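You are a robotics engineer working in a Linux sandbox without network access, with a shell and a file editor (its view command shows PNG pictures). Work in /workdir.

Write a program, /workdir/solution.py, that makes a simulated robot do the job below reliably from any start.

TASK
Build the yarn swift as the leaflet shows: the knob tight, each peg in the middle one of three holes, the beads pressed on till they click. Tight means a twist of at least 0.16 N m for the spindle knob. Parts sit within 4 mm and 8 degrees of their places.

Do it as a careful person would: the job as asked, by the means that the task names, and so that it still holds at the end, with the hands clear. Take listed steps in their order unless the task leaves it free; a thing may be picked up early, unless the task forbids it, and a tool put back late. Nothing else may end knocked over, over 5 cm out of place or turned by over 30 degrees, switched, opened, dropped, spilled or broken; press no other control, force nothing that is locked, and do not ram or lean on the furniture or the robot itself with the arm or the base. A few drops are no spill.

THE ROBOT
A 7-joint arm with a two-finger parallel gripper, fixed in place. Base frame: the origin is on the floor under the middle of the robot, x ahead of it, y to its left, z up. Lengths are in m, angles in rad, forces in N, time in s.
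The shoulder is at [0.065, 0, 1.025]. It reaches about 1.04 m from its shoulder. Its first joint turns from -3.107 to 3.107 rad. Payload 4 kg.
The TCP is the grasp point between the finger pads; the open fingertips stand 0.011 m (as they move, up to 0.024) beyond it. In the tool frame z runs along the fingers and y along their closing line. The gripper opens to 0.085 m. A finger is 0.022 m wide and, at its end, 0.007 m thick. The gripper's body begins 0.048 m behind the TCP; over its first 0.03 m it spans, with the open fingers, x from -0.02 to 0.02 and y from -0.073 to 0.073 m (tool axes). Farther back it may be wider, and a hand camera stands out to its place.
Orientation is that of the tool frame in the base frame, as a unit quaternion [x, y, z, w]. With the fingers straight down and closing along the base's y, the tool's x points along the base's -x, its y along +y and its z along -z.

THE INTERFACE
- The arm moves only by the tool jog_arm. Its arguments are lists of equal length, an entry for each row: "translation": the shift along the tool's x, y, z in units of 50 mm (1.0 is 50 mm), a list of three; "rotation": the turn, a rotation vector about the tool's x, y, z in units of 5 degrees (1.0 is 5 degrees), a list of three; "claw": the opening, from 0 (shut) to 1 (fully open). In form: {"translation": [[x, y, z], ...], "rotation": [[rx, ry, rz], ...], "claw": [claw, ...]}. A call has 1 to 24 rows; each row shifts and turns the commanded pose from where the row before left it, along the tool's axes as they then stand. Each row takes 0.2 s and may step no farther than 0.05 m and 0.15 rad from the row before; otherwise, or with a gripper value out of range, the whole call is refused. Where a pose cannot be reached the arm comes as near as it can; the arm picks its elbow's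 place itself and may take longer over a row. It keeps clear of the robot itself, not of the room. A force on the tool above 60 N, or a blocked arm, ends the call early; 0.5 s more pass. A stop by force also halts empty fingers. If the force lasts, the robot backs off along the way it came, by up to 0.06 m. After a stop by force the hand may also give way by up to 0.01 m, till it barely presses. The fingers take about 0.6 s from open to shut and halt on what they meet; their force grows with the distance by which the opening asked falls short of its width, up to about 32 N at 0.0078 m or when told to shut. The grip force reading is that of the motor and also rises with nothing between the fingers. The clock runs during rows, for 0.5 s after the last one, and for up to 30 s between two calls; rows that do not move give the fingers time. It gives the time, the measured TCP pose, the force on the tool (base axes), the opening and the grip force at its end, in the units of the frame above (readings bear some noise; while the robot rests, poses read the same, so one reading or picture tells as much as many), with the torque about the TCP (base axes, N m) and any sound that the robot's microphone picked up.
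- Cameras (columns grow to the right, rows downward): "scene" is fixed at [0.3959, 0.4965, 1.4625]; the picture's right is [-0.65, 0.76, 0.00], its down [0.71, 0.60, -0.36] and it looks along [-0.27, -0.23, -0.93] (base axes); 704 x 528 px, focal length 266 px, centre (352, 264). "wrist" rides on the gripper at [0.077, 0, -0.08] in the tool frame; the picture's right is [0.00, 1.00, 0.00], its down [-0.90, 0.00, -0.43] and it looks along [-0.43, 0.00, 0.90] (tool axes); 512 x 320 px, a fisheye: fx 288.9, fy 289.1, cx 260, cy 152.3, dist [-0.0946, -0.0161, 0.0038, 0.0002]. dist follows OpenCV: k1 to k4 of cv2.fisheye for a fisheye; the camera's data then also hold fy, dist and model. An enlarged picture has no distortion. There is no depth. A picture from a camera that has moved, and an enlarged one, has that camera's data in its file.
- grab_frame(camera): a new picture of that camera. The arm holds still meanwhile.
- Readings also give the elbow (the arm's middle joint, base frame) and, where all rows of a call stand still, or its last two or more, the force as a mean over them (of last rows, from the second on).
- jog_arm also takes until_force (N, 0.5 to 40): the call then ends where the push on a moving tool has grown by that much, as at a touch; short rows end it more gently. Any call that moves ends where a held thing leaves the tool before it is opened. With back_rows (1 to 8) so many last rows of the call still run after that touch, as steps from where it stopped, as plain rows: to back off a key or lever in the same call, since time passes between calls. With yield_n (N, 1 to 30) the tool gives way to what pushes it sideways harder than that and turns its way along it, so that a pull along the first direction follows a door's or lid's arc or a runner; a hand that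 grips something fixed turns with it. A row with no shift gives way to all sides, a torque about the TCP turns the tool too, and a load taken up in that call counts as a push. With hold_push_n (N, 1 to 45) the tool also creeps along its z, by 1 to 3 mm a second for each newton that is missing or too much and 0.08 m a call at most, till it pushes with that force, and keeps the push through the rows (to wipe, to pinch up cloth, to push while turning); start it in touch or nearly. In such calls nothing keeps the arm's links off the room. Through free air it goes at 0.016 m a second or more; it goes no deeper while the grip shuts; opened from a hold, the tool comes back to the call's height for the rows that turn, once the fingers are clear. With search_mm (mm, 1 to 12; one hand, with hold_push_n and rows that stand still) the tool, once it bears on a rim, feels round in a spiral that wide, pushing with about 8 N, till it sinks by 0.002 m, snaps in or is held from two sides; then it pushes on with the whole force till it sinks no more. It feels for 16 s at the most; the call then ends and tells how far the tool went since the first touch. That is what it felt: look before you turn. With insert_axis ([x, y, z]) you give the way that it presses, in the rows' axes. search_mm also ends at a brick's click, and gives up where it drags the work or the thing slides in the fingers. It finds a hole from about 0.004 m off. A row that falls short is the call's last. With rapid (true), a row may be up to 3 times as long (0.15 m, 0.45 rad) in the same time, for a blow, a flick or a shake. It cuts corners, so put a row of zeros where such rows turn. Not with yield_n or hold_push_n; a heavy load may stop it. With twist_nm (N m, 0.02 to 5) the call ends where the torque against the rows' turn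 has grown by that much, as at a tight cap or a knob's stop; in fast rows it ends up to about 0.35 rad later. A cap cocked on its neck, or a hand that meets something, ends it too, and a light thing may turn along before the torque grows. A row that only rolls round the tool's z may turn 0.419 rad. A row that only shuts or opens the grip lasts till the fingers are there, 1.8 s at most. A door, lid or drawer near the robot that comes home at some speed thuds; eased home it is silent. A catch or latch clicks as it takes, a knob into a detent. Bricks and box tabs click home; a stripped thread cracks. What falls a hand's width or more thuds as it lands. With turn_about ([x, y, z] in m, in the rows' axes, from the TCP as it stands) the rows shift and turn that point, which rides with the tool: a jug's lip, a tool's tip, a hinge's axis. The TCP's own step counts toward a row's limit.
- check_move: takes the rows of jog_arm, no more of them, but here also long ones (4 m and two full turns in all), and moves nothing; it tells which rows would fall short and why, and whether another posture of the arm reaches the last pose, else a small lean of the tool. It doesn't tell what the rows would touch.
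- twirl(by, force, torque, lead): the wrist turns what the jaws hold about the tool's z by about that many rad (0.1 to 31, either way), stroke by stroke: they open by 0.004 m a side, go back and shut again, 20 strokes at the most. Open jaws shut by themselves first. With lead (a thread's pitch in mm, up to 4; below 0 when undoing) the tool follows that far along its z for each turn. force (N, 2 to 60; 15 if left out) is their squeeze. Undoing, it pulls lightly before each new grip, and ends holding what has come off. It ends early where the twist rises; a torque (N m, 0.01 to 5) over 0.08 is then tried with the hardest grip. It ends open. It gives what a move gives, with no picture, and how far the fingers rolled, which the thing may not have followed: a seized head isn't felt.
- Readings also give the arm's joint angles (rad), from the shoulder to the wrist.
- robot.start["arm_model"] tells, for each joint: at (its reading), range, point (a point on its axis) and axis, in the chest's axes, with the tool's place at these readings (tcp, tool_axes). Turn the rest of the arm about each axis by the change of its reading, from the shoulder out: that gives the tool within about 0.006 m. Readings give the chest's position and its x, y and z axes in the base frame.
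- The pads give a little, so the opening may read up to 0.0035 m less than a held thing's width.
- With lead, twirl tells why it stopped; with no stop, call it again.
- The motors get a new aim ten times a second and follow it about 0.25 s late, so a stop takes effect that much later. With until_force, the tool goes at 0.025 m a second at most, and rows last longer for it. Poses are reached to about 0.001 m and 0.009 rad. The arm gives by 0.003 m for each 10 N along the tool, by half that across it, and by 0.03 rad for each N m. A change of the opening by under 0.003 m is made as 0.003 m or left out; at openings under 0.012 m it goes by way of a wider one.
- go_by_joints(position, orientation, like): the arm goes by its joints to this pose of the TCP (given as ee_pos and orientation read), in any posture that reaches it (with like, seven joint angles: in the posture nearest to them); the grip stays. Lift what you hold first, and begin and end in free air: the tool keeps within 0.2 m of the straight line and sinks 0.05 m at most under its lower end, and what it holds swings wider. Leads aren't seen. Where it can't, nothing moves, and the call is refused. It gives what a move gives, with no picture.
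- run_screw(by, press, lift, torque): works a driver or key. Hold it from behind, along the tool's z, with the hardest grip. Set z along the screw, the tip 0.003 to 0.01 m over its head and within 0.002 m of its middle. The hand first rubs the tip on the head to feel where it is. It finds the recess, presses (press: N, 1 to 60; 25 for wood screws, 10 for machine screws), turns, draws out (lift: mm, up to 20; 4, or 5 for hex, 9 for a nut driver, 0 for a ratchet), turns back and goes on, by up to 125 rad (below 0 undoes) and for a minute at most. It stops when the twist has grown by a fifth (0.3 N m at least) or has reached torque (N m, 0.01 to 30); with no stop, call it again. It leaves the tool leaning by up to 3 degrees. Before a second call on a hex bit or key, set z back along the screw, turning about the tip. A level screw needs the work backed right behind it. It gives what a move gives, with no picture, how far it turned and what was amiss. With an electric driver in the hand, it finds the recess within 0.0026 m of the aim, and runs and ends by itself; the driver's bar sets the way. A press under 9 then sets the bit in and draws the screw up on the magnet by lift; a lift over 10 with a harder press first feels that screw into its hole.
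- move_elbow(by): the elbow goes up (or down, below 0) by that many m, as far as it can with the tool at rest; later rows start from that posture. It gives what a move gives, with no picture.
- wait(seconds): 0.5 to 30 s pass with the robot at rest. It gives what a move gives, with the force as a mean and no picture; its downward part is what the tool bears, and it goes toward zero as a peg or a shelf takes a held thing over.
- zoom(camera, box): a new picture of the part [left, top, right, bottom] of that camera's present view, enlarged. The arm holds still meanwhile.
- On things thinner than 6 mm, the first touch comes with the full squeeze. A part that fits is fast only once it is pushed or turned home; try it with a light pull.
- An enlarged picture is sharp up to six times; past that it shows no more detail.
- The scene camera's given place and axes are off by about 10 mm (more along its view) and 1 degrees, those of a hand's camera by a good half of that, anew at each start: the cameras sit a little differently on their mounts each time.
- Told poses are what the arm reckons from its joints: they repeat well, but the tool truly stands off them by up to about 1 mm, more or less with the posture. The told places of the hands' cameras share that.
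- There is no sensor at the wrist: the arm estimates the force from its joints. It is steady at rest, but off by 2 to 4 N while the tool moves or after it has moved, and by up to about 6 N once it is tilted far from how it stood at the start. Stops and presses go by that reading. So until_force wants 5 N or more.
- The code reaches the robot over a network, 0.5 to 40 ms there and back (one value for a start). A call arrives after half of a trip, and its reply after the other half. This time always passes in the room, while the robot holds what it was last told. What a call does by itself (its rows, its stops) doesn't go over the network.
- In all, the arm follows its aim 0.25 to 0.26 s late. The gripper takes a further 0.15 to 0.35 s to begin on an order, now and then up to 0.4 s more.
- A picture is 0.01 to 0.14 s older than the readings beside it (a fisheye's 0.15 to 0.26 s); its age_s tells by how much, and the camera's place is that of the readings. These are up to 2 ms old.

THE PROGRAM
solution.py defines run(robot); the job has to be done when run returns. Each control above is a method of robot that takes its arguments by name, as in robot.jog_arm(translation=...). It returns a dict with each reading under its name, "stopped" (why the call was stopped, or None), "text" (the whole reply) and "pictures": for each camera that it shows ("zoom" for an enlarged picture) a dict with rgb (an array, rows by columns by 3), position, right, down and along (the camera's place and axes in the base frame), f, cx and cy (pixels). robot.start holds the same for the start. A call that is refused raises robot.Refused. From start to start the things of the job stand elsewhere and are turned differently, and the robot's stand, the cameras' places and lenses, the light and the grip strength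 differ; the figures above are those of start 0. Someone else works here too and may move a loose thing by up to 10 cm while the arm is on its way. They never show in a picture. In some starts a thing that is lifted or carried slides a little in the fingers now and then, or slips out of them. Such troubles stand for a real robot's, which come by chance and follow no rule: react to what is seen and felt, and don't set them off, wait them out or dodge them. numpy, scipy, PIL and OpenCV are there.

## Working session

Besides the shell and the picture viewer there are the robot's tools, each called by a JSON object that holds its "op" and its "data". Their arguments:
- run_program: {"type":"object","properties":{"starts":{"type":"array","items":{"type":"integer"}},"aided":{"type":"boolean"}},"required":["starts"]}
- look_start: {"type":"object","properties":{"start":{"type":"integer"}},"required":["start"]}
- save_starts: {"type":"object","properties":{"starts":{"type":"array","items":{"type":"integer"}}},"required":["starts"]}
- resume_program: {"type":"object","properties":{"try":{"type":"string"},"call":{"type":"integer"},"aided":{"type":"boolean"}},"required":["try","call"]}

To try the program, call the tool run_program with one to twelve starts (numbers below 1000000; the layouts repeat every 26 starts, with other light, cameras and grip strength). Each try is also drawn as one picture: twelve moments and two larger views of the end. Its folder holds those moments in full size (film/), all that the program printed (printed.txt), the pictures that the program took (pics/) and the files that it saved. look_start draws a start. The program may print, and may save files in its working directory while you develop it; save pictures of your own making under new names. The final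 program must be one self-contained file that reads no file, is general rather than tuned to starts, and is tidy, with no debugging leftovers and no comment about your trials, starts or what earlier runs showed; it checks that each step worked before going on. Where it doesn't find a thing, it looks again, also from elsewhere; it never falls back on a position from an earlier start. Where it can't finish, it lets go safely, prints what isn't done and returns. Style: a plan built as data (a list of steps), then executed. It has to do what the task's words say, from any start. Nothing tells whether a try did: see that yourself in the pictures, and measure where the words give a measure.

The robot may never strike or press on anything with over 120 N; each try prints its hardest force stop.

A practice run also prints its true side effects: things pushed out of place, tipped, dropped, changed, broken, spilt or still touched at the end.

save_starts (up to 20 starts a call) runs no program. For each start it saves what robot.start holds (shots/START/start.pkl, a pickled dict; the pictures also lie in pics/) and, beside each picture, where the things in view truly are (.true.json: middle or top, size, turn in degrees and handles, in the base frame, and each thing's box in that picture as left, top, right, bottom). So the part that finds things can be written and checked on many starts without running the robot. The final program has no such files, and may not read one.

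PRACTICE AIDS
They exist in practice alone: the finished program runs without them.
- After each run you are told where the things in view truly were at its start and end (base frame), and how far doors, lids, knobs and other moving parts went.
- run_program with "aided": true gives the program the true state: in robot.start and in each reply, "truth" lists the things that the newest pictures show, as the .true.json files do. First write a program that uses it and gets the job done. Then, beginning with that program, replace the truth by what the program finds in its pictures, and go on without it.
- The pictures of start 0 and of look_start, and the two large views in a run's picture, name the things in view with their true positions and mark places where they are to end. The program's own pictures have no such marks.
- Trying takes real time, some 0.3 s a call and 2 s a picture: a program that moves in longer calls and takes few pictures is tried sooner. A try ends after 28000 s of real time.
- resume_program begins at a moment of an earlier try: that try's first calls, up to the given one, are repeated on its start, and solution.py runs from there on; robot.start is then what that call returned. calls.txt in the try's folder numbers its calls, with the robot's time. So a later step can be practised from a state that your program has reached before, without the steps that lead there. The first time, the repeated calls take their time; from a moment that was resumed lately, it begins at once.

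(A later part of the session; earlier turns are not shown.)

```bash
cd /workdir; cat dev/p6.py
```

```text
# ---------------------------------------------------------------- the work

ATTEMPTS = 8
KNOB_TWIST = 0.3            # N m; well over the 0.16 that count as tight
HARDEST_PRESS = 42.0        # N
SEARCHES = ((10, 2.5), (20, 2.5), (20, 4), (24, 2.5))   # the push (N) and the spiral's width (mm)


@dataclass(frozen=True)
class Step:
    title: str
    action: Callable
    kind: Kind = None
    depth: float = 0.0      # mm that the part goes down from where it meets its spindle, hole or peg
    end: int = None         # the end of the cross, counted round from the pale arm's; None for the spindle
    finish: Callable = None


class Builder:
    """Carries out the steps of the plan."""

    def __init__(self, robot):
        self.robot = robot
        self.hand = Hand(robot)
        self.eye = Eye(self.hand)
        self.scene = Scene(self.eye)
        self.table_bearing = bearing(self.hand.pose.p)
        self.cross = None       # the pose of the swift, with x along the pale arm
        self.pegs = {}          # the fitted pegs by their ends of the cross
        self.hold = None        # the held part's pose in the tool's frame
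        self.tried = []         # the attitudes of this step's earlier grips

    def carry_out(self, step):
        self.tried = []
        for attempt in range(1, ATTEMPTS + 1):
            try:
                return step.action(self, step)
            except Trouble as trouble:
                if isinstance(trouble, Lost) or attempt == ATTEMPTS:
                    raise
                print(f"{step.title}: {trouble}; trying again")
                if self.scene.held and not self.hand.holding:
                    self.scene.forget(self.scene.held)
                    self.scene.held = None
                    self.hand.rest(2)

    # Moving about

    @property
    def part(self):
        """The pose of the held part."""
        return self.hand.pose @ self.hold

    def in_hand(self):
        return Thing(self.scene.held.kind, self.part).solids() if self.scene.held else []

    def balls(self):
        balls = hand_balls(max(self.hand.width, self.hand.opening))
        if not self.scene.held:
            return balls
        points = Thing(self.scene.held.kind, self.hold).surface()
        return np.vstack([balls, np.column_stack([points, np.zeros(len(points))])])

    def travel(self, goal):
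        self.hand.aim = self.hand.pose
        if not self.hand.follow(plan_route(self.hand, goal, self.balls(), self.scene.solids())):
            self.hand.shift(0.02 * UP, 0.005)
            raise Trouble("the hand met something on its way")
        if norm(self.hand.pose.p - goal.p) > 0.008 or norm(turn_between(self.hand.pose.R, goal.R)) > 0.05:
            self.hand.settle(goal, within=3 * MM)

    def look_from(self, distance, lean, angle, charting=False):
        """Looks down on the table from this distance from the shoulder."""
        self.hand.opening = FULL_OPENING
        camera = at_height(SHOULDER + distance * heading(angle), TABLE + 0.38)
        self.travel(within_reach(self.eye.tool_for(camera, angle, lean * DEG, 0)))
        self.scene.notice(charting)

    def look_over(self, point):
        distance = np.clip(radius(point) - 0.02, 0.36, 0.66)
        self.look_from(distance, np.interp(radius(point), (0.5, 0.85), (25, 45)), bearing(point))

    # Getting ready

    def find_table(self, step):
        picture = self.robot.start["pictures"]["scene"]
        chart = Map(View(picture, told_pose(picture)), reach=1.2)
        points = chart.points[chart.bare & (np.abs(radius(chart.points) - 0.6) < 0.25)]
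        if len(points):
            self.table_bearing = bearing(points.mean(0))

    def survey(self):
        self.scene = Scene(self.eye)
        way = 1 if bearing(self.hand.pose.p) < self.table_bearing else -1
        for distance, lean, by in SURVEY:
            self.look_from(distance, lean, self.table_bearing + way * by * DEG, charting=True)

    def search(self, found):
        """Looks from one place after the other till found() holds."""
        for distance, lean, by in SECOND_LOOKS + SURVEY:
            if found():
                return True
            self.look_from(distance, lean, self.table_bearing + by * DEG)
        return found()

    def calibrate(self, step):
        """Finds how the camera really sits, by viewing a disc from all round."""
        self.survey()
        if not self.search(lambda: self.scene.of(DISC)):
            raise Lost("no disc is to be seen")
        solids, balls = self.scene.solids(), hand_balls(FULL_OPENING)

        def stands(disc):
            tools = [self.eye.tool_for(disc.top, bearing(disc.top) + by * DEG, lean * DEG, distance, aside)
                     for by, lean, distance, aside in CALIBRATION]
            return [tool for tool, free in zip(tools, room(solids, tools, balls)) if free > 0.022 and not overreach(tool)]

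        disc = max(self.scene.of(DISC), key=lambda disc: len(stands(disc)) - abs(radius(disc.top) - 0.58))
        sightings, pose = [], disc.pose
        for tool in stands(disc):
            self.travel(tool)
            view = self.eye.look(disc.top, 0.045)
            match = max((view.match(DISC, pose + rise * UP, 0.025, give=(5, 5, 8, 0, 0, 0))
                         for rise in (0, 0.006, -0.006)), key=lambda match: match.quality)
            if match.quality > 0.6:
                pose = match.pose
                sightings.append((view.camera, Thing(DISC, match.pose).top))
        if len(sightings) < 6:
            raise Trouble("too few views of the disc")
        self.eye.calibrate(sightings)

    def find_parts(self, step):
        self.survey()
        if not self.search(lambda: not self.scene.missing()):
            raise Lost("not found: " + ", ".join(kind.name for kind in self.scene.missing()))

    def make_room(self, step):
        """Sets the base within reach and takes away the parts over which the cross would stand."""
        if self.scene.held:
            self.put_aside()
        base = self.find(BASE)
        self.cross = plan_swift(self.scene)
        moved = norm(self.cross.p - base.pose.p) > 0.008
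        for thing in self.scene.loose(BEARING, WASHER, COLLAR, KNOB, DISC, BEAD):
            crowded = moved and norm(thing.pose.p - self.cross.p) < 0.088 + thing.kind.size[0] / 2 * MM
            later = swift_at(self.cross)[:{BEARING: 1, WASHER: 1, COLLAR: 3, KNOB: 3}.get(thing.kind)]
            pick = plan_pick(thing, thing.kind.leans[:2], self.scene.solids(thing, base) + solids_of(later))
            if crowded or pick is None or pick.cost > 4 or pick.way_out[:2].any():
                self.take(thing, ANY_LEAN)
                self.put_aside()
        if moved:
            self.take(base, BASE.leans)
            self.put_aside()

    # Taking and putting down

    def find(self, kind):
        """A loose thing of this kind; if none is known, looks under the hand and then all over the table."""
        if not self.scene.loose(kind):
            self.look_over(self.hand.pose.p)
            if not self.search(lambda: self.scene.loose(kind)):
                raise Lost(f"the {kind.name} is nowhere to be seen")
        return min(self.scene.loose(kind), key=lambda thing: radius(thing.pose.p))

    def take(self, thing, leans, use=lambda hold: 0.0):
        """Picks a thing up. use(hold) is the cost of what is to be done with it in that hold."""
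        kind, hand = thing.kind, self.hand

        def plan():
            def extra(tool, hold):
                return use(hold) + 2 * sum(norm(turn_between(tool.R, axes)) < 0.3 for axes in self.tried)

            pick = plan_pick(thing, leans, self.scene.solids(thing, *self.scene.of(RACK)[:kind is PEG]), extra)
            if pick is None:
                raise Trouble(f"the fingers can't get at the {kind.name}")
            return pick

        hand.opening = FULL_OPENING
        pick = plan()
        yaw, lean = yaw_and_lean(pick.tool.R)
        self.travel(within_reach(self.eye.tool_for(at_height(thing.pose.p, TABLE), yaw, max(lean, 15 * DEG), 0.32)))
        self.scene.notice()
        if thing not in self.scene.things:
            raise Trouble(f"the {kind.name} has been moved")
        pick = plan()
        self.tried.append(pick.tool.R)
        hand.set_opening(kind.width * MM + FINGER_PLAY)
        self.travel(pick.tool + pick.way_out)
        view = self.eye.look([thing.pose.p, thing.top], min(0.11, kind.size[0] / 2 * MM + 0.02))
        match = sight(view, kind, thing.pose, 0.014, self.scene.solids(thing))
        if match.quality < 0.4:
            self.scene.forget(thing)
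            raise Trouble(f"the {kind.name} isn't where it was")
        change = match.pose @ thing.pose.inverse()
        thing.pose, tool, part = match.pose, change @ pick.tool, change @ pick.part
        hand.settle(tool + 0.7 * pick.way_out, within=1.2 * MM)
        reached = self.approach(tool)
        if reached:
            hand.settle(tool, within=0.8 * MM)
            hand.set_opening(0)
        if not reached or abs(hand.width - kind.width * MM) > 0.003:
            hand.set_opening(kind.width * MM + FINGER_PLAY)
            hand.line(tool + pick.way_out, 0.008)
            raise Trouble(f"the fingers missed the {kind.name}")
        self.scene.held, self.hold, hand.holding = thing, hand.pose.inverse() @ part, hand.width
        self.hold = self.hold + (0, -self.hold.p[1], 0)
        hand.shift(pick.way_out * (1 if pick.way_out[:2].any() else 0.55), 0.006)

    def approach(self, tool):
        """Goes to this pose with care; False if something is in the way."""
        for _ in range(3):
            before = self.hand.pose.p
            if self.hand.line(tool, 0.004, until_force=9) or norm(self.hand.pose.p - tool.p) < 2.5 * MM:
                return True
            if norm(self.hand.pose.p - before) < 2 * MM:
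                break
        return False

    def lower(self, seat, beyond):
        """Lowers the held part till it bears or is this far beyond seat. Gives its height over seat."""
        for _ in range(3):
            before = self.part.p[2]
            way = (self.hand.aim @ self.hold).p[2] - seat.p[2] + beyond
            if way < 0.5 * MM or self.hand.shift(-way * UP, 0.0025, until_force=9) or before - self.part.p[2] < 1.5 * MM:
                break
        return self.part.p[2] - seat.p[2]

    def let_go(self, pose, clear_of):
        """Releases the held part, which then has this pose, and lifts the fingers over this height."""
        thing, self.scene.held = self.scene.held, None
        thing.pose = pose
        self.hand.set_opening(thing.kind.width * MM + FINGER_PLAY)
        rise = max(0.05, max(clear_of, thing.top[2]) + 0.04 - self.hand.pose.p[2])
        self.hand.line(highest_above(self.hand.pose, self.hand.pose.p[2] + rise), 0.008)
        return thing

    def put_down(self, place):
        kind = self.scene.held.kind
        seat = plan_seat(kind, self.hold, place, 0.035, self.scene.solids())[1]
        if seat is None:
            raise Trouble(f"the {kind.name} can't be put down there")
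        self.travel((seat + 0.033 * UP) @ self.hold.inverse())
        self.lower(seat, beyond=0.002)
        self.let_go(Pose(at_height(self.part.p, TABLE), seat.R), TABLE)

    def put_aside(self):
        if self.scene.held.kind is BASE:
            return self.put_down(self.cross)
        self.scene.held.pose = self.part
        later = solids_of(swift_at(self.cross)) if self.cross else []
        self.put_down(plan_spot(self.scene, self.scene.held, self.scene.solids() + later))

    # Fitting

    def carrier(self, step):
        """The thing that takes this step's part, and where the part first meets it, in that thing's frame."""
        if step.end is None:
            return self.scene.of(BASE)[0], BASE.size[2] * MM * UP
        if step.kind is not PEG:
            return self.pegs[step.end], PEG.size[2] * MM * UP
        arm = self.scene.of((PALE_ARM, DARK_ARM)[step.end % 2])[0]
        holes = [np.array([way * PEG_RADIUS, 0, arm.kind.size[2] * MM]) for way in (-1, 1)]
        return arm, max(holes, key=lambda hole: arm.pose.R @ hole @ heading(self.cross.yaw + step.end * np.pi / 2))

    def seat(self, step, hold):
        """The part's pose when it is home, turned to suit this hold, and the cost of getting it there."""
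        carrier, mouth = self.carrier(step)
        seat = upright(carrier.pose.out(mouth) - step.depth * MM * UP, self.cross.yaw + (step.kind is DARK_ARM) * np.pi / 2)
        beside = [thing for thing in self.scene.things if thing is carrier or thing.fitted and
                  (thing.kind.period == np.pi or norm(flat(thing.pose.p - seat.p)) < 0.02)]
        return plan_seat(step.kind, hold, seat, step.depth * MM + 0.004, self.scene.solids(*beside))

    def fetch(self, step):
        if self.scene.held and (self.scene.held.kind is not step.kind or self.seat(step, self.hold)[1] is None):
            self.put_aside()
        if self.scene.held:
            return
        if not self.scene.of(BASE):
            self.find(BASE)
        thing, costs = self.find(step.kind), {}

        def use(hold):
            if hold.p.tobytes() not in costs:
                costs[hold.p.tobytes()] = self.seat(step, hold)[0]
            return costs[hold.p.tobytes()]

        if step.kind is KNOB and not plan_pick(thing, KNOB.leans, self.scene.solids(thing)):
            self.take(thing, ANY_LEAN)
            self.put_aside()
        self.take(thing, step.kind.leans, use)

    def measure_hold(self, view):
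        """Finds how the part sits in the fingers, where it may have slid or tipped."""
        kind, part = self.scene.held.kind, self.part
        give = (5, 2, 3, 1, 1 if kind in (BEAD, KNOB) else 5, 8 if kind is KNOB else 2 * (kind.period > 0))
        best = view.match(kind, part, 0.006, give=give, axes=part.R)
        pinch = Pose(self.hand.pose.out([0, 0, fingertip(self.hand.width) - 0.006]), part.R)
        for tip, drop in ((0, 0), (0, 6), (12, 0), (-12, 0), (25, 0), (-25, 0)):
            if best.quality > 0.6:
                break
            start = pinch @ Pose(-drop * MM * UP, turn([0, tip * DEG, 0])) @ pinch.inverse() @ part
            match = view.match(kind, start, 0.014, give=give, axes=part.R)
            best = match if match.quality > best.quality + 0.08 else best
        if best.quality < 0.35:
            self.put_aside()
            raise Trouble(f"the {kind.name} doesn't sit well in the fingers")
        self.hold = self.hand.pose.inverse() @ best.pose

    def move_swift(self, change):
        """Takes note that the base, with all that is on it, has made this move."""
        for thing in self.scene.things:
            if thing.fitted:
                thing.pose = change @ thing.pose
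        self.cross = change @ self.cross

    def measure_swift(self, view, carrier):
        """Finds a fitted thing again, and with it the rest. False if it doesn't show where it was."""
        hiding = self.scene.solids(carrier) + self.in_hand()
        turns = carrier.kind.period > 0
        give = (3, 3, 0, 1, 1, 0) if carrier.kind is PEG else (5, 5, 0, 0, 0, 4 * turns)
        match = view.match(carrier.kind, carrier.pose, 0.012, hiding, give=give)
        if match.quality < 0.4:
            return False
        if carrier.kind is BASE:
            self.move_swift(Pose(match.pose.p - carrier.pose.p))
        elif turns:
            self.move_swift(match.pose @ carrier.pose.inverse())
        carrier.pose = match.pose
        return True

    def aim(self, step):
        """Sees the held part and its place in one picture, and sets the part just over it. Gives its seat."""
        kind = step.kind
        carrier, mouth = self.carrier(step)
        seat = self.seat(step, self.hold)[1]
        target = carrier.pose.out(mouth) + 0.008 * heading(np.arange(8) * np.pi / 4)
        aside = 0.03 + kind.size[1] / 2 * MM
        stands = []
        for rank, way in enumerate([-seat.R[:, 0], seat.R[:, 1], -seat.R[:, 1], seat.R[:, 0]]):
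            part = seat + ((step.depth + 20) * MM * UP + aside * way)
            tool = part @ self.hold.inverse()
            shown = self.eye.foresee(tool).shows(target, others=Thing(kind, part).solids()).mean()
            clearance = room(self.scene.solids(), [tool], self.balls())[0]
            stands.append((0.1 * rank - 2 * shown + 200 * overreach(tool) + 200 * max(0, 0.012 - clearance), tool))
        self.travel(min(stands, key=lambda stand: stand[0])[1])
        ends = [self.part.p, self.part.out(kind.size[2] * MM * UP)]
        view = self.eye.look([carrier.pose.out(mouth), *ends], 0.07 if step.end is None else 0.04)
        self.measure_hold(view)
        if not self.measure_swift(view, carrier) or (
                kind is DARK_ARM and not self.measure_swift(view, self.scene.of(PALE_ARM)[0])):
            self.find_swift()
            raise Trouble("the swift isn't where it was")
        if kind is DARK_ARM:
            self.measure_swift(view, carrier)
        turned = wrap(self.cross.yaw - seat.yaw, np.pi / 2) if kind.period == np.pi else 0
        seat = upright(carrier.pose.out(mouth) - step.depth * MM * UP, seat.yaw + turned)
        over = (seat + (step.depth + 4) * MM * UP) @ self.hold.inverse()
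        self.hand.line(over + 0.008 * UP, 0.012)
        self.hand.settle(over, self.hold.p)
        return seat

    def find_swift(self):
        """Looks from higher up for where the base has gone and how the cross has turned."""
        base = self.scene.of(BASE)[0]
        for by in np.array([0, 40, -40]) * DEG:
            self.travel(within_reach(self.eye.tool_for(base.pose.p, bearing(base.pose.p) + by, 20 * DEG, 0.42)))
            view = self.eye.look(base.pose.p, 0.2)
            match = view.match(BASE, base.pose, 0.11, self.in_hand())
            if match.quality > 0.35:
                self.move_swift(Pose(match.pose.p - base.pose.p))
                base.pose = match.pose
                for arm in [arm for arm in self.scene.of(PALE_ARM) if arm.fitted]:
                    match = view.match(PALE_ARM, arm.pose, 0.003, self.in_hand(), give=(2, 2, 0, 0, 0, 4),
                                       yaws=np.arange(-44, 45, 2) * DEG)
                    self.move_swift(match.pose @ arm.pose.inverse())
                return
        raise Lost("the base is nowhere to be seen")

    def insert(self, step, seat, beyond=0.001, home=0.004):
        """Lowers the part till it is within home of its seat, feeling round where it bears on a rim."""
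        hand, gap = self.hand, self.lower(seat, beyond)
        for push, width in SEARCHES:
            if gap > home:
                hand.follow([], still=4, hold_push_n=push, search_mm=width, insert_axis=(-UP @ hand.pose.R).tolist())
                hand.aim = hand.pose
                gap = self.lower(seat, beyond)
        if gap > home:
            hand.shift(((step.depth + 8) * MM - gap) * UP, 0.004)
            raise Trouble(f"the {step.kind.name} doesn't go on")

    def ease_off(self, unloaded):
        for _ in range(12):
            if self.hand.force[2] < unloaded + 3:
                break
            self.hand.shift(np.clip((self.hand.force[2] - unloaded) * 0.3, 1.5, 5) * MM * UP, 0.002, still=1)

    def rest_on(self, step, seat):
        self.insert(step, seat)

    def push_in(self, step, seat):
        unloaded = self.hand.force[2]
        self.insert(step, seat, beyond=0.007, home=0.002)
        self.ease_off(unloaded)

    def click_on(self, step, seat):
        hand, unloaded = self.hand, self.hand.force[2]
        hand.heard = ""
        self.insert(step, seat, beyond=0.006, home=0.001)
        while not hand.heard and hand.force[2] < unloaded + HARDEST_PRESS and self.part.p[2] > seat.p[2] - 0.02:
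            if not hand.shift(-1.5 * MM * UP, still=2):
                break
        self.ease_off(unloaded)
        if not hand.heard:
            raise Trouble("the bead doesn't click")

    def screw_on(self, step, seat):
        self.insert(step, seat, home=0.0095)
        self.hand.holding = 0.0
        for _ in range(7):
            self.hand.note(self.robot.twirl(by=20, force=15, torque=KNOB_TWIST, lead=1.0))
            self.hand.aim = self.hand.pose
            if "twist" in (self.hand.reply["stopped"] or ""):
                return
        raise Trouble("the knob doesn't get tight")

    def fit(self, step):
        self.fetch(step)
        seat = self.aim(step)
        step.finish(self, step, seat)
        thing = self.let_go(seat, seat.p[2] + step.depth * MM)
        self.scene.of(BASE)[0].fitted = True
        self.check(thing)
        thing.fitted = True
        if step.kind is PEG:
            self.pegs[step.end] = thing

    def check(self, thing):
        """Sees that a part which was just let go sits in its place."""
        kind = thing.kind
        view = self.eye.look([thing.pose.p, thing.top], min(0.1, kind.size[0] / 2 * MM + 0.02))
        give = (3, 3, 5, 1, 1, 8 * (kind.period > 0))
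        match = view.match(kind, thing.pose, 0.005, self.scene.solids(thing), give=give,
                           yaws=np.array([0, 12, -12] if kind is KNOB else [0]) * DEG)
        if match.quality < 0.3 or abs(match.pose.p[2] - thing.pose.p[2]) > 0.007:
            self.scene.forget(thing)
            raise Trouble(f"the {kind.name} isn't in its place")
        if kind is PALE_ARM:
            self.cross = upright(self.cross.p, self.cross.yaw + wrap(match.pose.yaw - thing.pose.yaw))
            thing.pose = upright(thing.pose.p, match.pose.yaw)

    def withdraw(self, step=None):
        """Puts down what the fingers hold and takes the hand up and away from the work."""
        if self.scene.held and self.hand.holding:
            self.put_aside()
        self.scene.held = None
        away = at_height(SHOULDER + 0.42 * heading(self.table_bearing), TABLE + 0.32)
        self.travel(Pose(away, attitude(self.table_bearing, 10 * DEG)))


def solids_of(things):
    return [solid for thing in things for solid in thing.solids()]


def fitting(title, kind, depth, finish, end=None):
    return Step(title, Builder.fit, kind, depth, end, finish)


PLAN = [
    Step("find the table", Builder.find_table),
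    Step("calibrate the hand camera", Builder.calibrate),
    Step("find the parts", Builder.find_parts),
    Step("make room round the base", Builder.make_room),
    fitting("ball bearing on the spindle", BEARING, 66, Builder.rest_on),
    fitting("thrust washer on the bearing", WASHER, 55, Builder.rest_on),
    fitting("pale arm, notch up", PALE_ARM, 46, Builder.rest_on),
    fitting("dark arm across it, notch down", DARK_ARM, 46, Builder.rest_on),
    fitting("brass collar on the arms", COLLAR, 24, Builder.rest_on),
    fitting("knob, screwed tight", KNOB, 11.5, Builder.screw_on),
    *[fitting(f"peg {end + 1} in its middle hole", PEG, 16.5, Builder.push_in, end) for end in range(4)],
    *[fitting(f"disc {end + 1} over its peg", DISC, 84.5, Builder.rest_on, end) for end in range(4)],
    *[fitting(f"bead {end + 1}, clicked on", BEAD, 9, Builder.click_on, end) for end in range(4)],
    Step("hand clear", Builder.withdraw),
]


def run(robot):
    builder = Builder(robot)
    for number, step in enumerate(PLAN):
        try:
            builder.carry_out(step)
        except (Trouble, robot.Refused) as trouble:
            print(f"Stopped at '{step.title}': {trouble}.")
            print("Not done: " + "; ".join(later.title for later in PLAN[number:-1]) + ".")
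            try:
                builder.withdraw()
            except (Trouble, robot.Refused):
                builder.hand.set_opening(builder.hand.width + FINGER_PLAY)
            return
    print("The yarn swift is built.")
```

```bash
cd /workdir; cat dev/dbg.py dev/sub.py dev/mont.py dev/e9.py dev/lib.py; ls runs/023_start6 | head -30
```

```text
# ---- dev only
import pickle as _pk, os as _os
np.set_printoptions(precision=2, suppress=True, linewidth=170)
_LOG = {'n': 0, 'verbose': False}
_m = View.match
def _match(self, kind, pose, reach, others=(), give=(5,5,0,0,0,0), yaws=(0,), axes=np.eye(3)):
    r = _m(self, kind, pose, reach, others, give, yaws, axes)
    if not hasattr(self, 'no'):
        _LOG['n'] += 1; self.no = _LOG['n']; self.calls = []; self.over = self.rgb.copy()
    pl = lambda q: (q.p, q.R)
    self.calls.append(dict(kind=kind.name, pose=pl(pose), reach=reach, others=[(pl(s.pose), s.half, s.round) for s in others], give=give, yaws=yaws, axes=axes, out=pl(r.pose), q=r.quality))
    if _LOG.get('save', True):
        P, _ = self.outline(kind, r.pose, others)
        for u in (self.pixels(r.pose.out(P)) if len(P) else []):
            cv2.circle(self.over, tuple(np.round(u).astype(int).tolist()), 1, (255, 0, 255) if r.quality > .5 else (255, 255, 0), -1)
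        im = self.over.copy(); cv2.putText(im, str(self.no), (4, 20), 0, .7, (0, 255, 0), 2)
        cv2.imwrite('v%03d.jpg' % self.no, im[..., ::-1])
        _pk.dump(dict(picture={k: v for k, v in self.picture.items() if k != 'rgb'}, png=cv2.imencode('.png', self.rgb)[1], camera=pl(self.camera), fingers=self.fingers, calls=self.calls), open('v%03d.pkl' % self.no, 'wb'))
    if not _LOG.get('quiet'):
        print('   v%d %s q%.2f n%d at' % (self.no, kind.name, r.quality, r.count), (r.pose.p - TABLE*UP) / MM, 'd', (r.pose.p - pose.p) / MM, 'rot', Rotation.from_matrix(r.pose.R @ pose.R.T).as_rotvec() / DEG)
    return r
View.match = _match
_n = Hand.note
def _note(self, reply):
    ok = _n(self, reply)
    extra = {k: v for k, v in reply.items() if k not in ('truth','pictures','text','stopped','time_s','ee_pos','orientation','ft_force','moment','width','grip_force','joint angles','elbow','chest position','chest axes','arm_model','mean force','stops so far') and not k.startswith(('joints allow','stopped in','taken'))}
    if _LOG['verbose'] or not ok or extra:
        print('   t%.1f' % reply['time_s'], (self.pose.p - TABLE*UP) / MM, 'F', self.force, 'M', reply['moment'], 'w%.1f' % (self.width / MM), (reply['stopped'] or '')[:70], extra or '')
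    return ok
Hand.note = _note
def tru(robot, name, r=None):
    return [t for t in (r or robot.start)['truth'] if t['name'] == name]
def report(robot, *names):
    T = robot.grab_frame(camera='scene')['truth']
    for t in T:
        if t['name'] in names: print('   TRUE', t['name'], t['centre'], t['foot_top_z'], 'yaw', t['yaw'], 'tilt', t['tilt'])
_TRUTH = []
_n2 = Hand.note
def _note2(self, reply):
    for t in reply.get('truth', []) or []:
        _TRUTH[:] = [u for u in _TRUTH if not (u['name'] == t['name'] and norm(np.subtract(u['centre'], t['centre'])) < .005)] + [t]
    return _n2(self, reply)
Hand.note = _note2
_co = Builder.carry_out
def _carry(self, step):
    print('== %s  t=%.0f' % (step.title, self.hand.reply['time_s']))
    r = _co(self, step)
    if step.action is Builder.calibrate:
        print('   mount', self.eye.mount.p / MM, turn_between(np.eye(3), self.eye.mount.R) / MM)
    if step.action in (Builder.find_parts, Builder.make_room):
        for t in self.scene.things: print('   THING', t.kind.name, t.pose.p / MM, '%.1f' % (t.pose.yaw / DEG))
        _pk.dump([(t.kind.name, t.pose.p, t.pose.R) for t in self.scene.things], open('things_%s.pkl' % step.action.__name__, 'wb'))
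    if step.title == _LOG.get('until'): raise Lost('dev stop')
    return r
Builder.carry_out = _carry
_run = run
def run(robot):
    import sys, traceback, io
    class Tee:
        def __init__(s): s.f = open('log.txt', 'w')
        def write(s, x): s.f.write(x); s.f.flush()
        def flush(s): pass
    out, sys.stdout = sys.stdout, Tee()
    try: _run(robot)
    except Exception: traceback.print_exc(file=sys.stdout)
    sys.stdout = out
    L = open('log.txt').read().splitlines()
    print('\n'.join([l[:150] for l in L if not l.startswith(('  ', '==', 'Not done'))][-8:]))
def sub(f, a, b):
    s = open('/workdir/dev/' + f).read(); assert s.count(a) == 1, (f, a, s.count(a)); open('/workdir/dev/' + f, 'w').write(s.replace(a, b))
import sys
from PIL import Image
def mont(files, out, cols=3, size=None):
    ims=[Image.open(f).convert('RGB') if isinstance(f,str) else Image.fromarray(f) for f in files]
    if size: ims=[im.resize((size,int(im.height*size/im.width)),Image.LANCZOS) for im in ims]
    w=max(i.width for i in ims); h=max(i.height for i in ims)
    W=Image.new('RGB',(w*cols,h*((len(ims)+cols-1)//cols)))
    for k,im in enumerate(ims): W.paste(im,((k%cols)*w,(k//cols)*h))
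    W.save(out)
if __name__=='__main__':
    mont(sys.argv[4:], sys.argv[1], int(sys.argv[2]), int(sys.argv[3]) or None)
def run(robot):
    Hand.note = _n
    h = Hand(robot); h.opening = 0.0
    x0 = Pose(np.array([.5183, .4758, .74+.1023]), h.pose.R)
    c = np.array([.5226, .5106, 0])
    rng = np.random.default_rng(1)
    zb = lambda: (h.pose.p[2]-TABLE)/MM - 26.3
    def spin(x, a): return Pose(c, turn(UP*a*DEG)) @ Pose(-c) @ x
    def circle(x, r, press, n=10):
        a = np.arange(20)*2*np.pi/n*rng.choice([-1,1]) + rng.uniform(0, 6)
        h.follow([x + -.003*UP] + [x + (r*MM*heading(t)*min(1, (k+1)/4) - (3+press)*MM*UP) for k, t in enumerate(a)] + [x + -(3+press)*MM*UP], still=2)
    for name in ('c3', 's2.5', 'c4', 's4', 'y3'):
        out = []
        for rep, yaw in enumerate((0, .8, 0, -.8, 0)):
            x = spin(x0, yaw)
            if not (rep == 0 and name == 'c3'):
                h.line(x + .014*UP, .004); h.settle(x + .014*UP); 
            h.line(x, .003, until_force=10); 
            if zb() > 78: out.append('high %.1f' % zb()); h.line(x, .003, until_force=15)
            t0 = h.reply['time_s']
            for n in range(1, 6):
                if name[0] == 's':
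                    h.line(x + -.003*UP, .002); h.follow([], still=4, hold_push_n=8, search_mm=float(name[1:]), insert_axis=(h.pose.R.T @ -UP).tolist()); h.aim = h.pose
                elif name[0] == 'y':
                    xx = spin(x, (0, .5, -.5, 1, -1)[n-1]); h.line(xx); circle(xx, 3, 3.5)
                else: circle(x, float(name[1]), 3.5)
                if zb() < 71.3: break
                h.line(x, .004)
            out.append('n%d %.0fs z%.1f F%.0f' % (n, h.reply['time_s']-t0, zb(), h.force[2]))
            if zb() < 71.3:
                d = heading(rng.uniform(0, 6.3)); h.line(x + -.008*UP, .004); h.line(x + -.008*UP + 2*MM*d, still=2); h.line(x + 2*MM*d + .014*UP, .002, still=1)
        print(name, ' | '.join(out))
import sys, pickle, numpy as np
sys.path.insert(0, '/workdir/dev')
from mont import mont
def load(*parts):
    g = {'__name__': 'sol'}
    import types; m = types.ModuleType('sol'); sys.modules['sol'] = m
    exec(compile('\n'.join(open(f'/workdir/dev/{p}.py').read() for p in parts), 'sol', 'exec'), m.__dict__)
    return m
np.set_printoptions(precision=2, suppress=True, linewidth=170)
def survey(S, s):
    d = pickle.load(open(f'/workdir/data/s{s}.pkl', 'rb')); views = []; truth = []
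    for v in d['views']:
        balls = np.vstack([S.finger_balls(v['width']), S.BODY_BALLS[:4]]); balls[:, :3] = S.Pose(v['p'], v['R']).out(balls[:, :3])
        views.append(S.View(v['pic'], S.told_pose(v['pic']), balls))
        for t in v['truth']:
            if not any(u['name'] == t['name'] and np.linalg.norm(np.subtract(u['centre'], t['centre'])) < .005 for u in truth): truth.append(t)
    return d, views, truth
def recorded(S, f):
    import cv2
    d = pickle.load(open(f, 'rb')); pic = dict(d['picture'], rgb=cv2.imdecode(d['png'], 1))
    v = S.View(pic, S.Pose(*d['camera']), d['fingers'])
    for c in d['calls']:
        c['pose'] = S.Pose(*c['pose']); c['out'] = S.Pose(*c['out']); c['others'] = [S.Solid(S.Pose(*p), h, r) for p, h, r in c['others']]
    return v, d['calls']
def overlay(S, v, kind, pose, others=(), k=1, im=None):
    import cv2
    im = cv2.resize(v.rgb, None, fx=k, fy=k, interpolation=cv2.INTER_CUBIC) if im is None else im
    P, _ = v.outline(kind, pose, others)
    for u in (v.pixels(pose.out(P)) if len(P) else []): cv2.circle(im, tuple(np.round((u + .5) * k - .5).astype(int).tolist()), 1, (255, 0, 255), -1)
    return im
calls.txt
film
film.png
log.txt
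pics
printed.txt
solution.py
things_find_parts.pkl
things_make_room.pkl
v001.jpg
v001.pkl
v002.jpg
v002.pkl
v003.jpg
v003.pkl
v004.jpg
v004.pkl
v005.jpg
v005.pkl
v006.jpg
v006.pkl
v007.jpg
v007.pkl
v008.jpg
v008.pkl
v009.jpg
v009.pkl
v010.jpg
v010.pkl
v011.jpg
```

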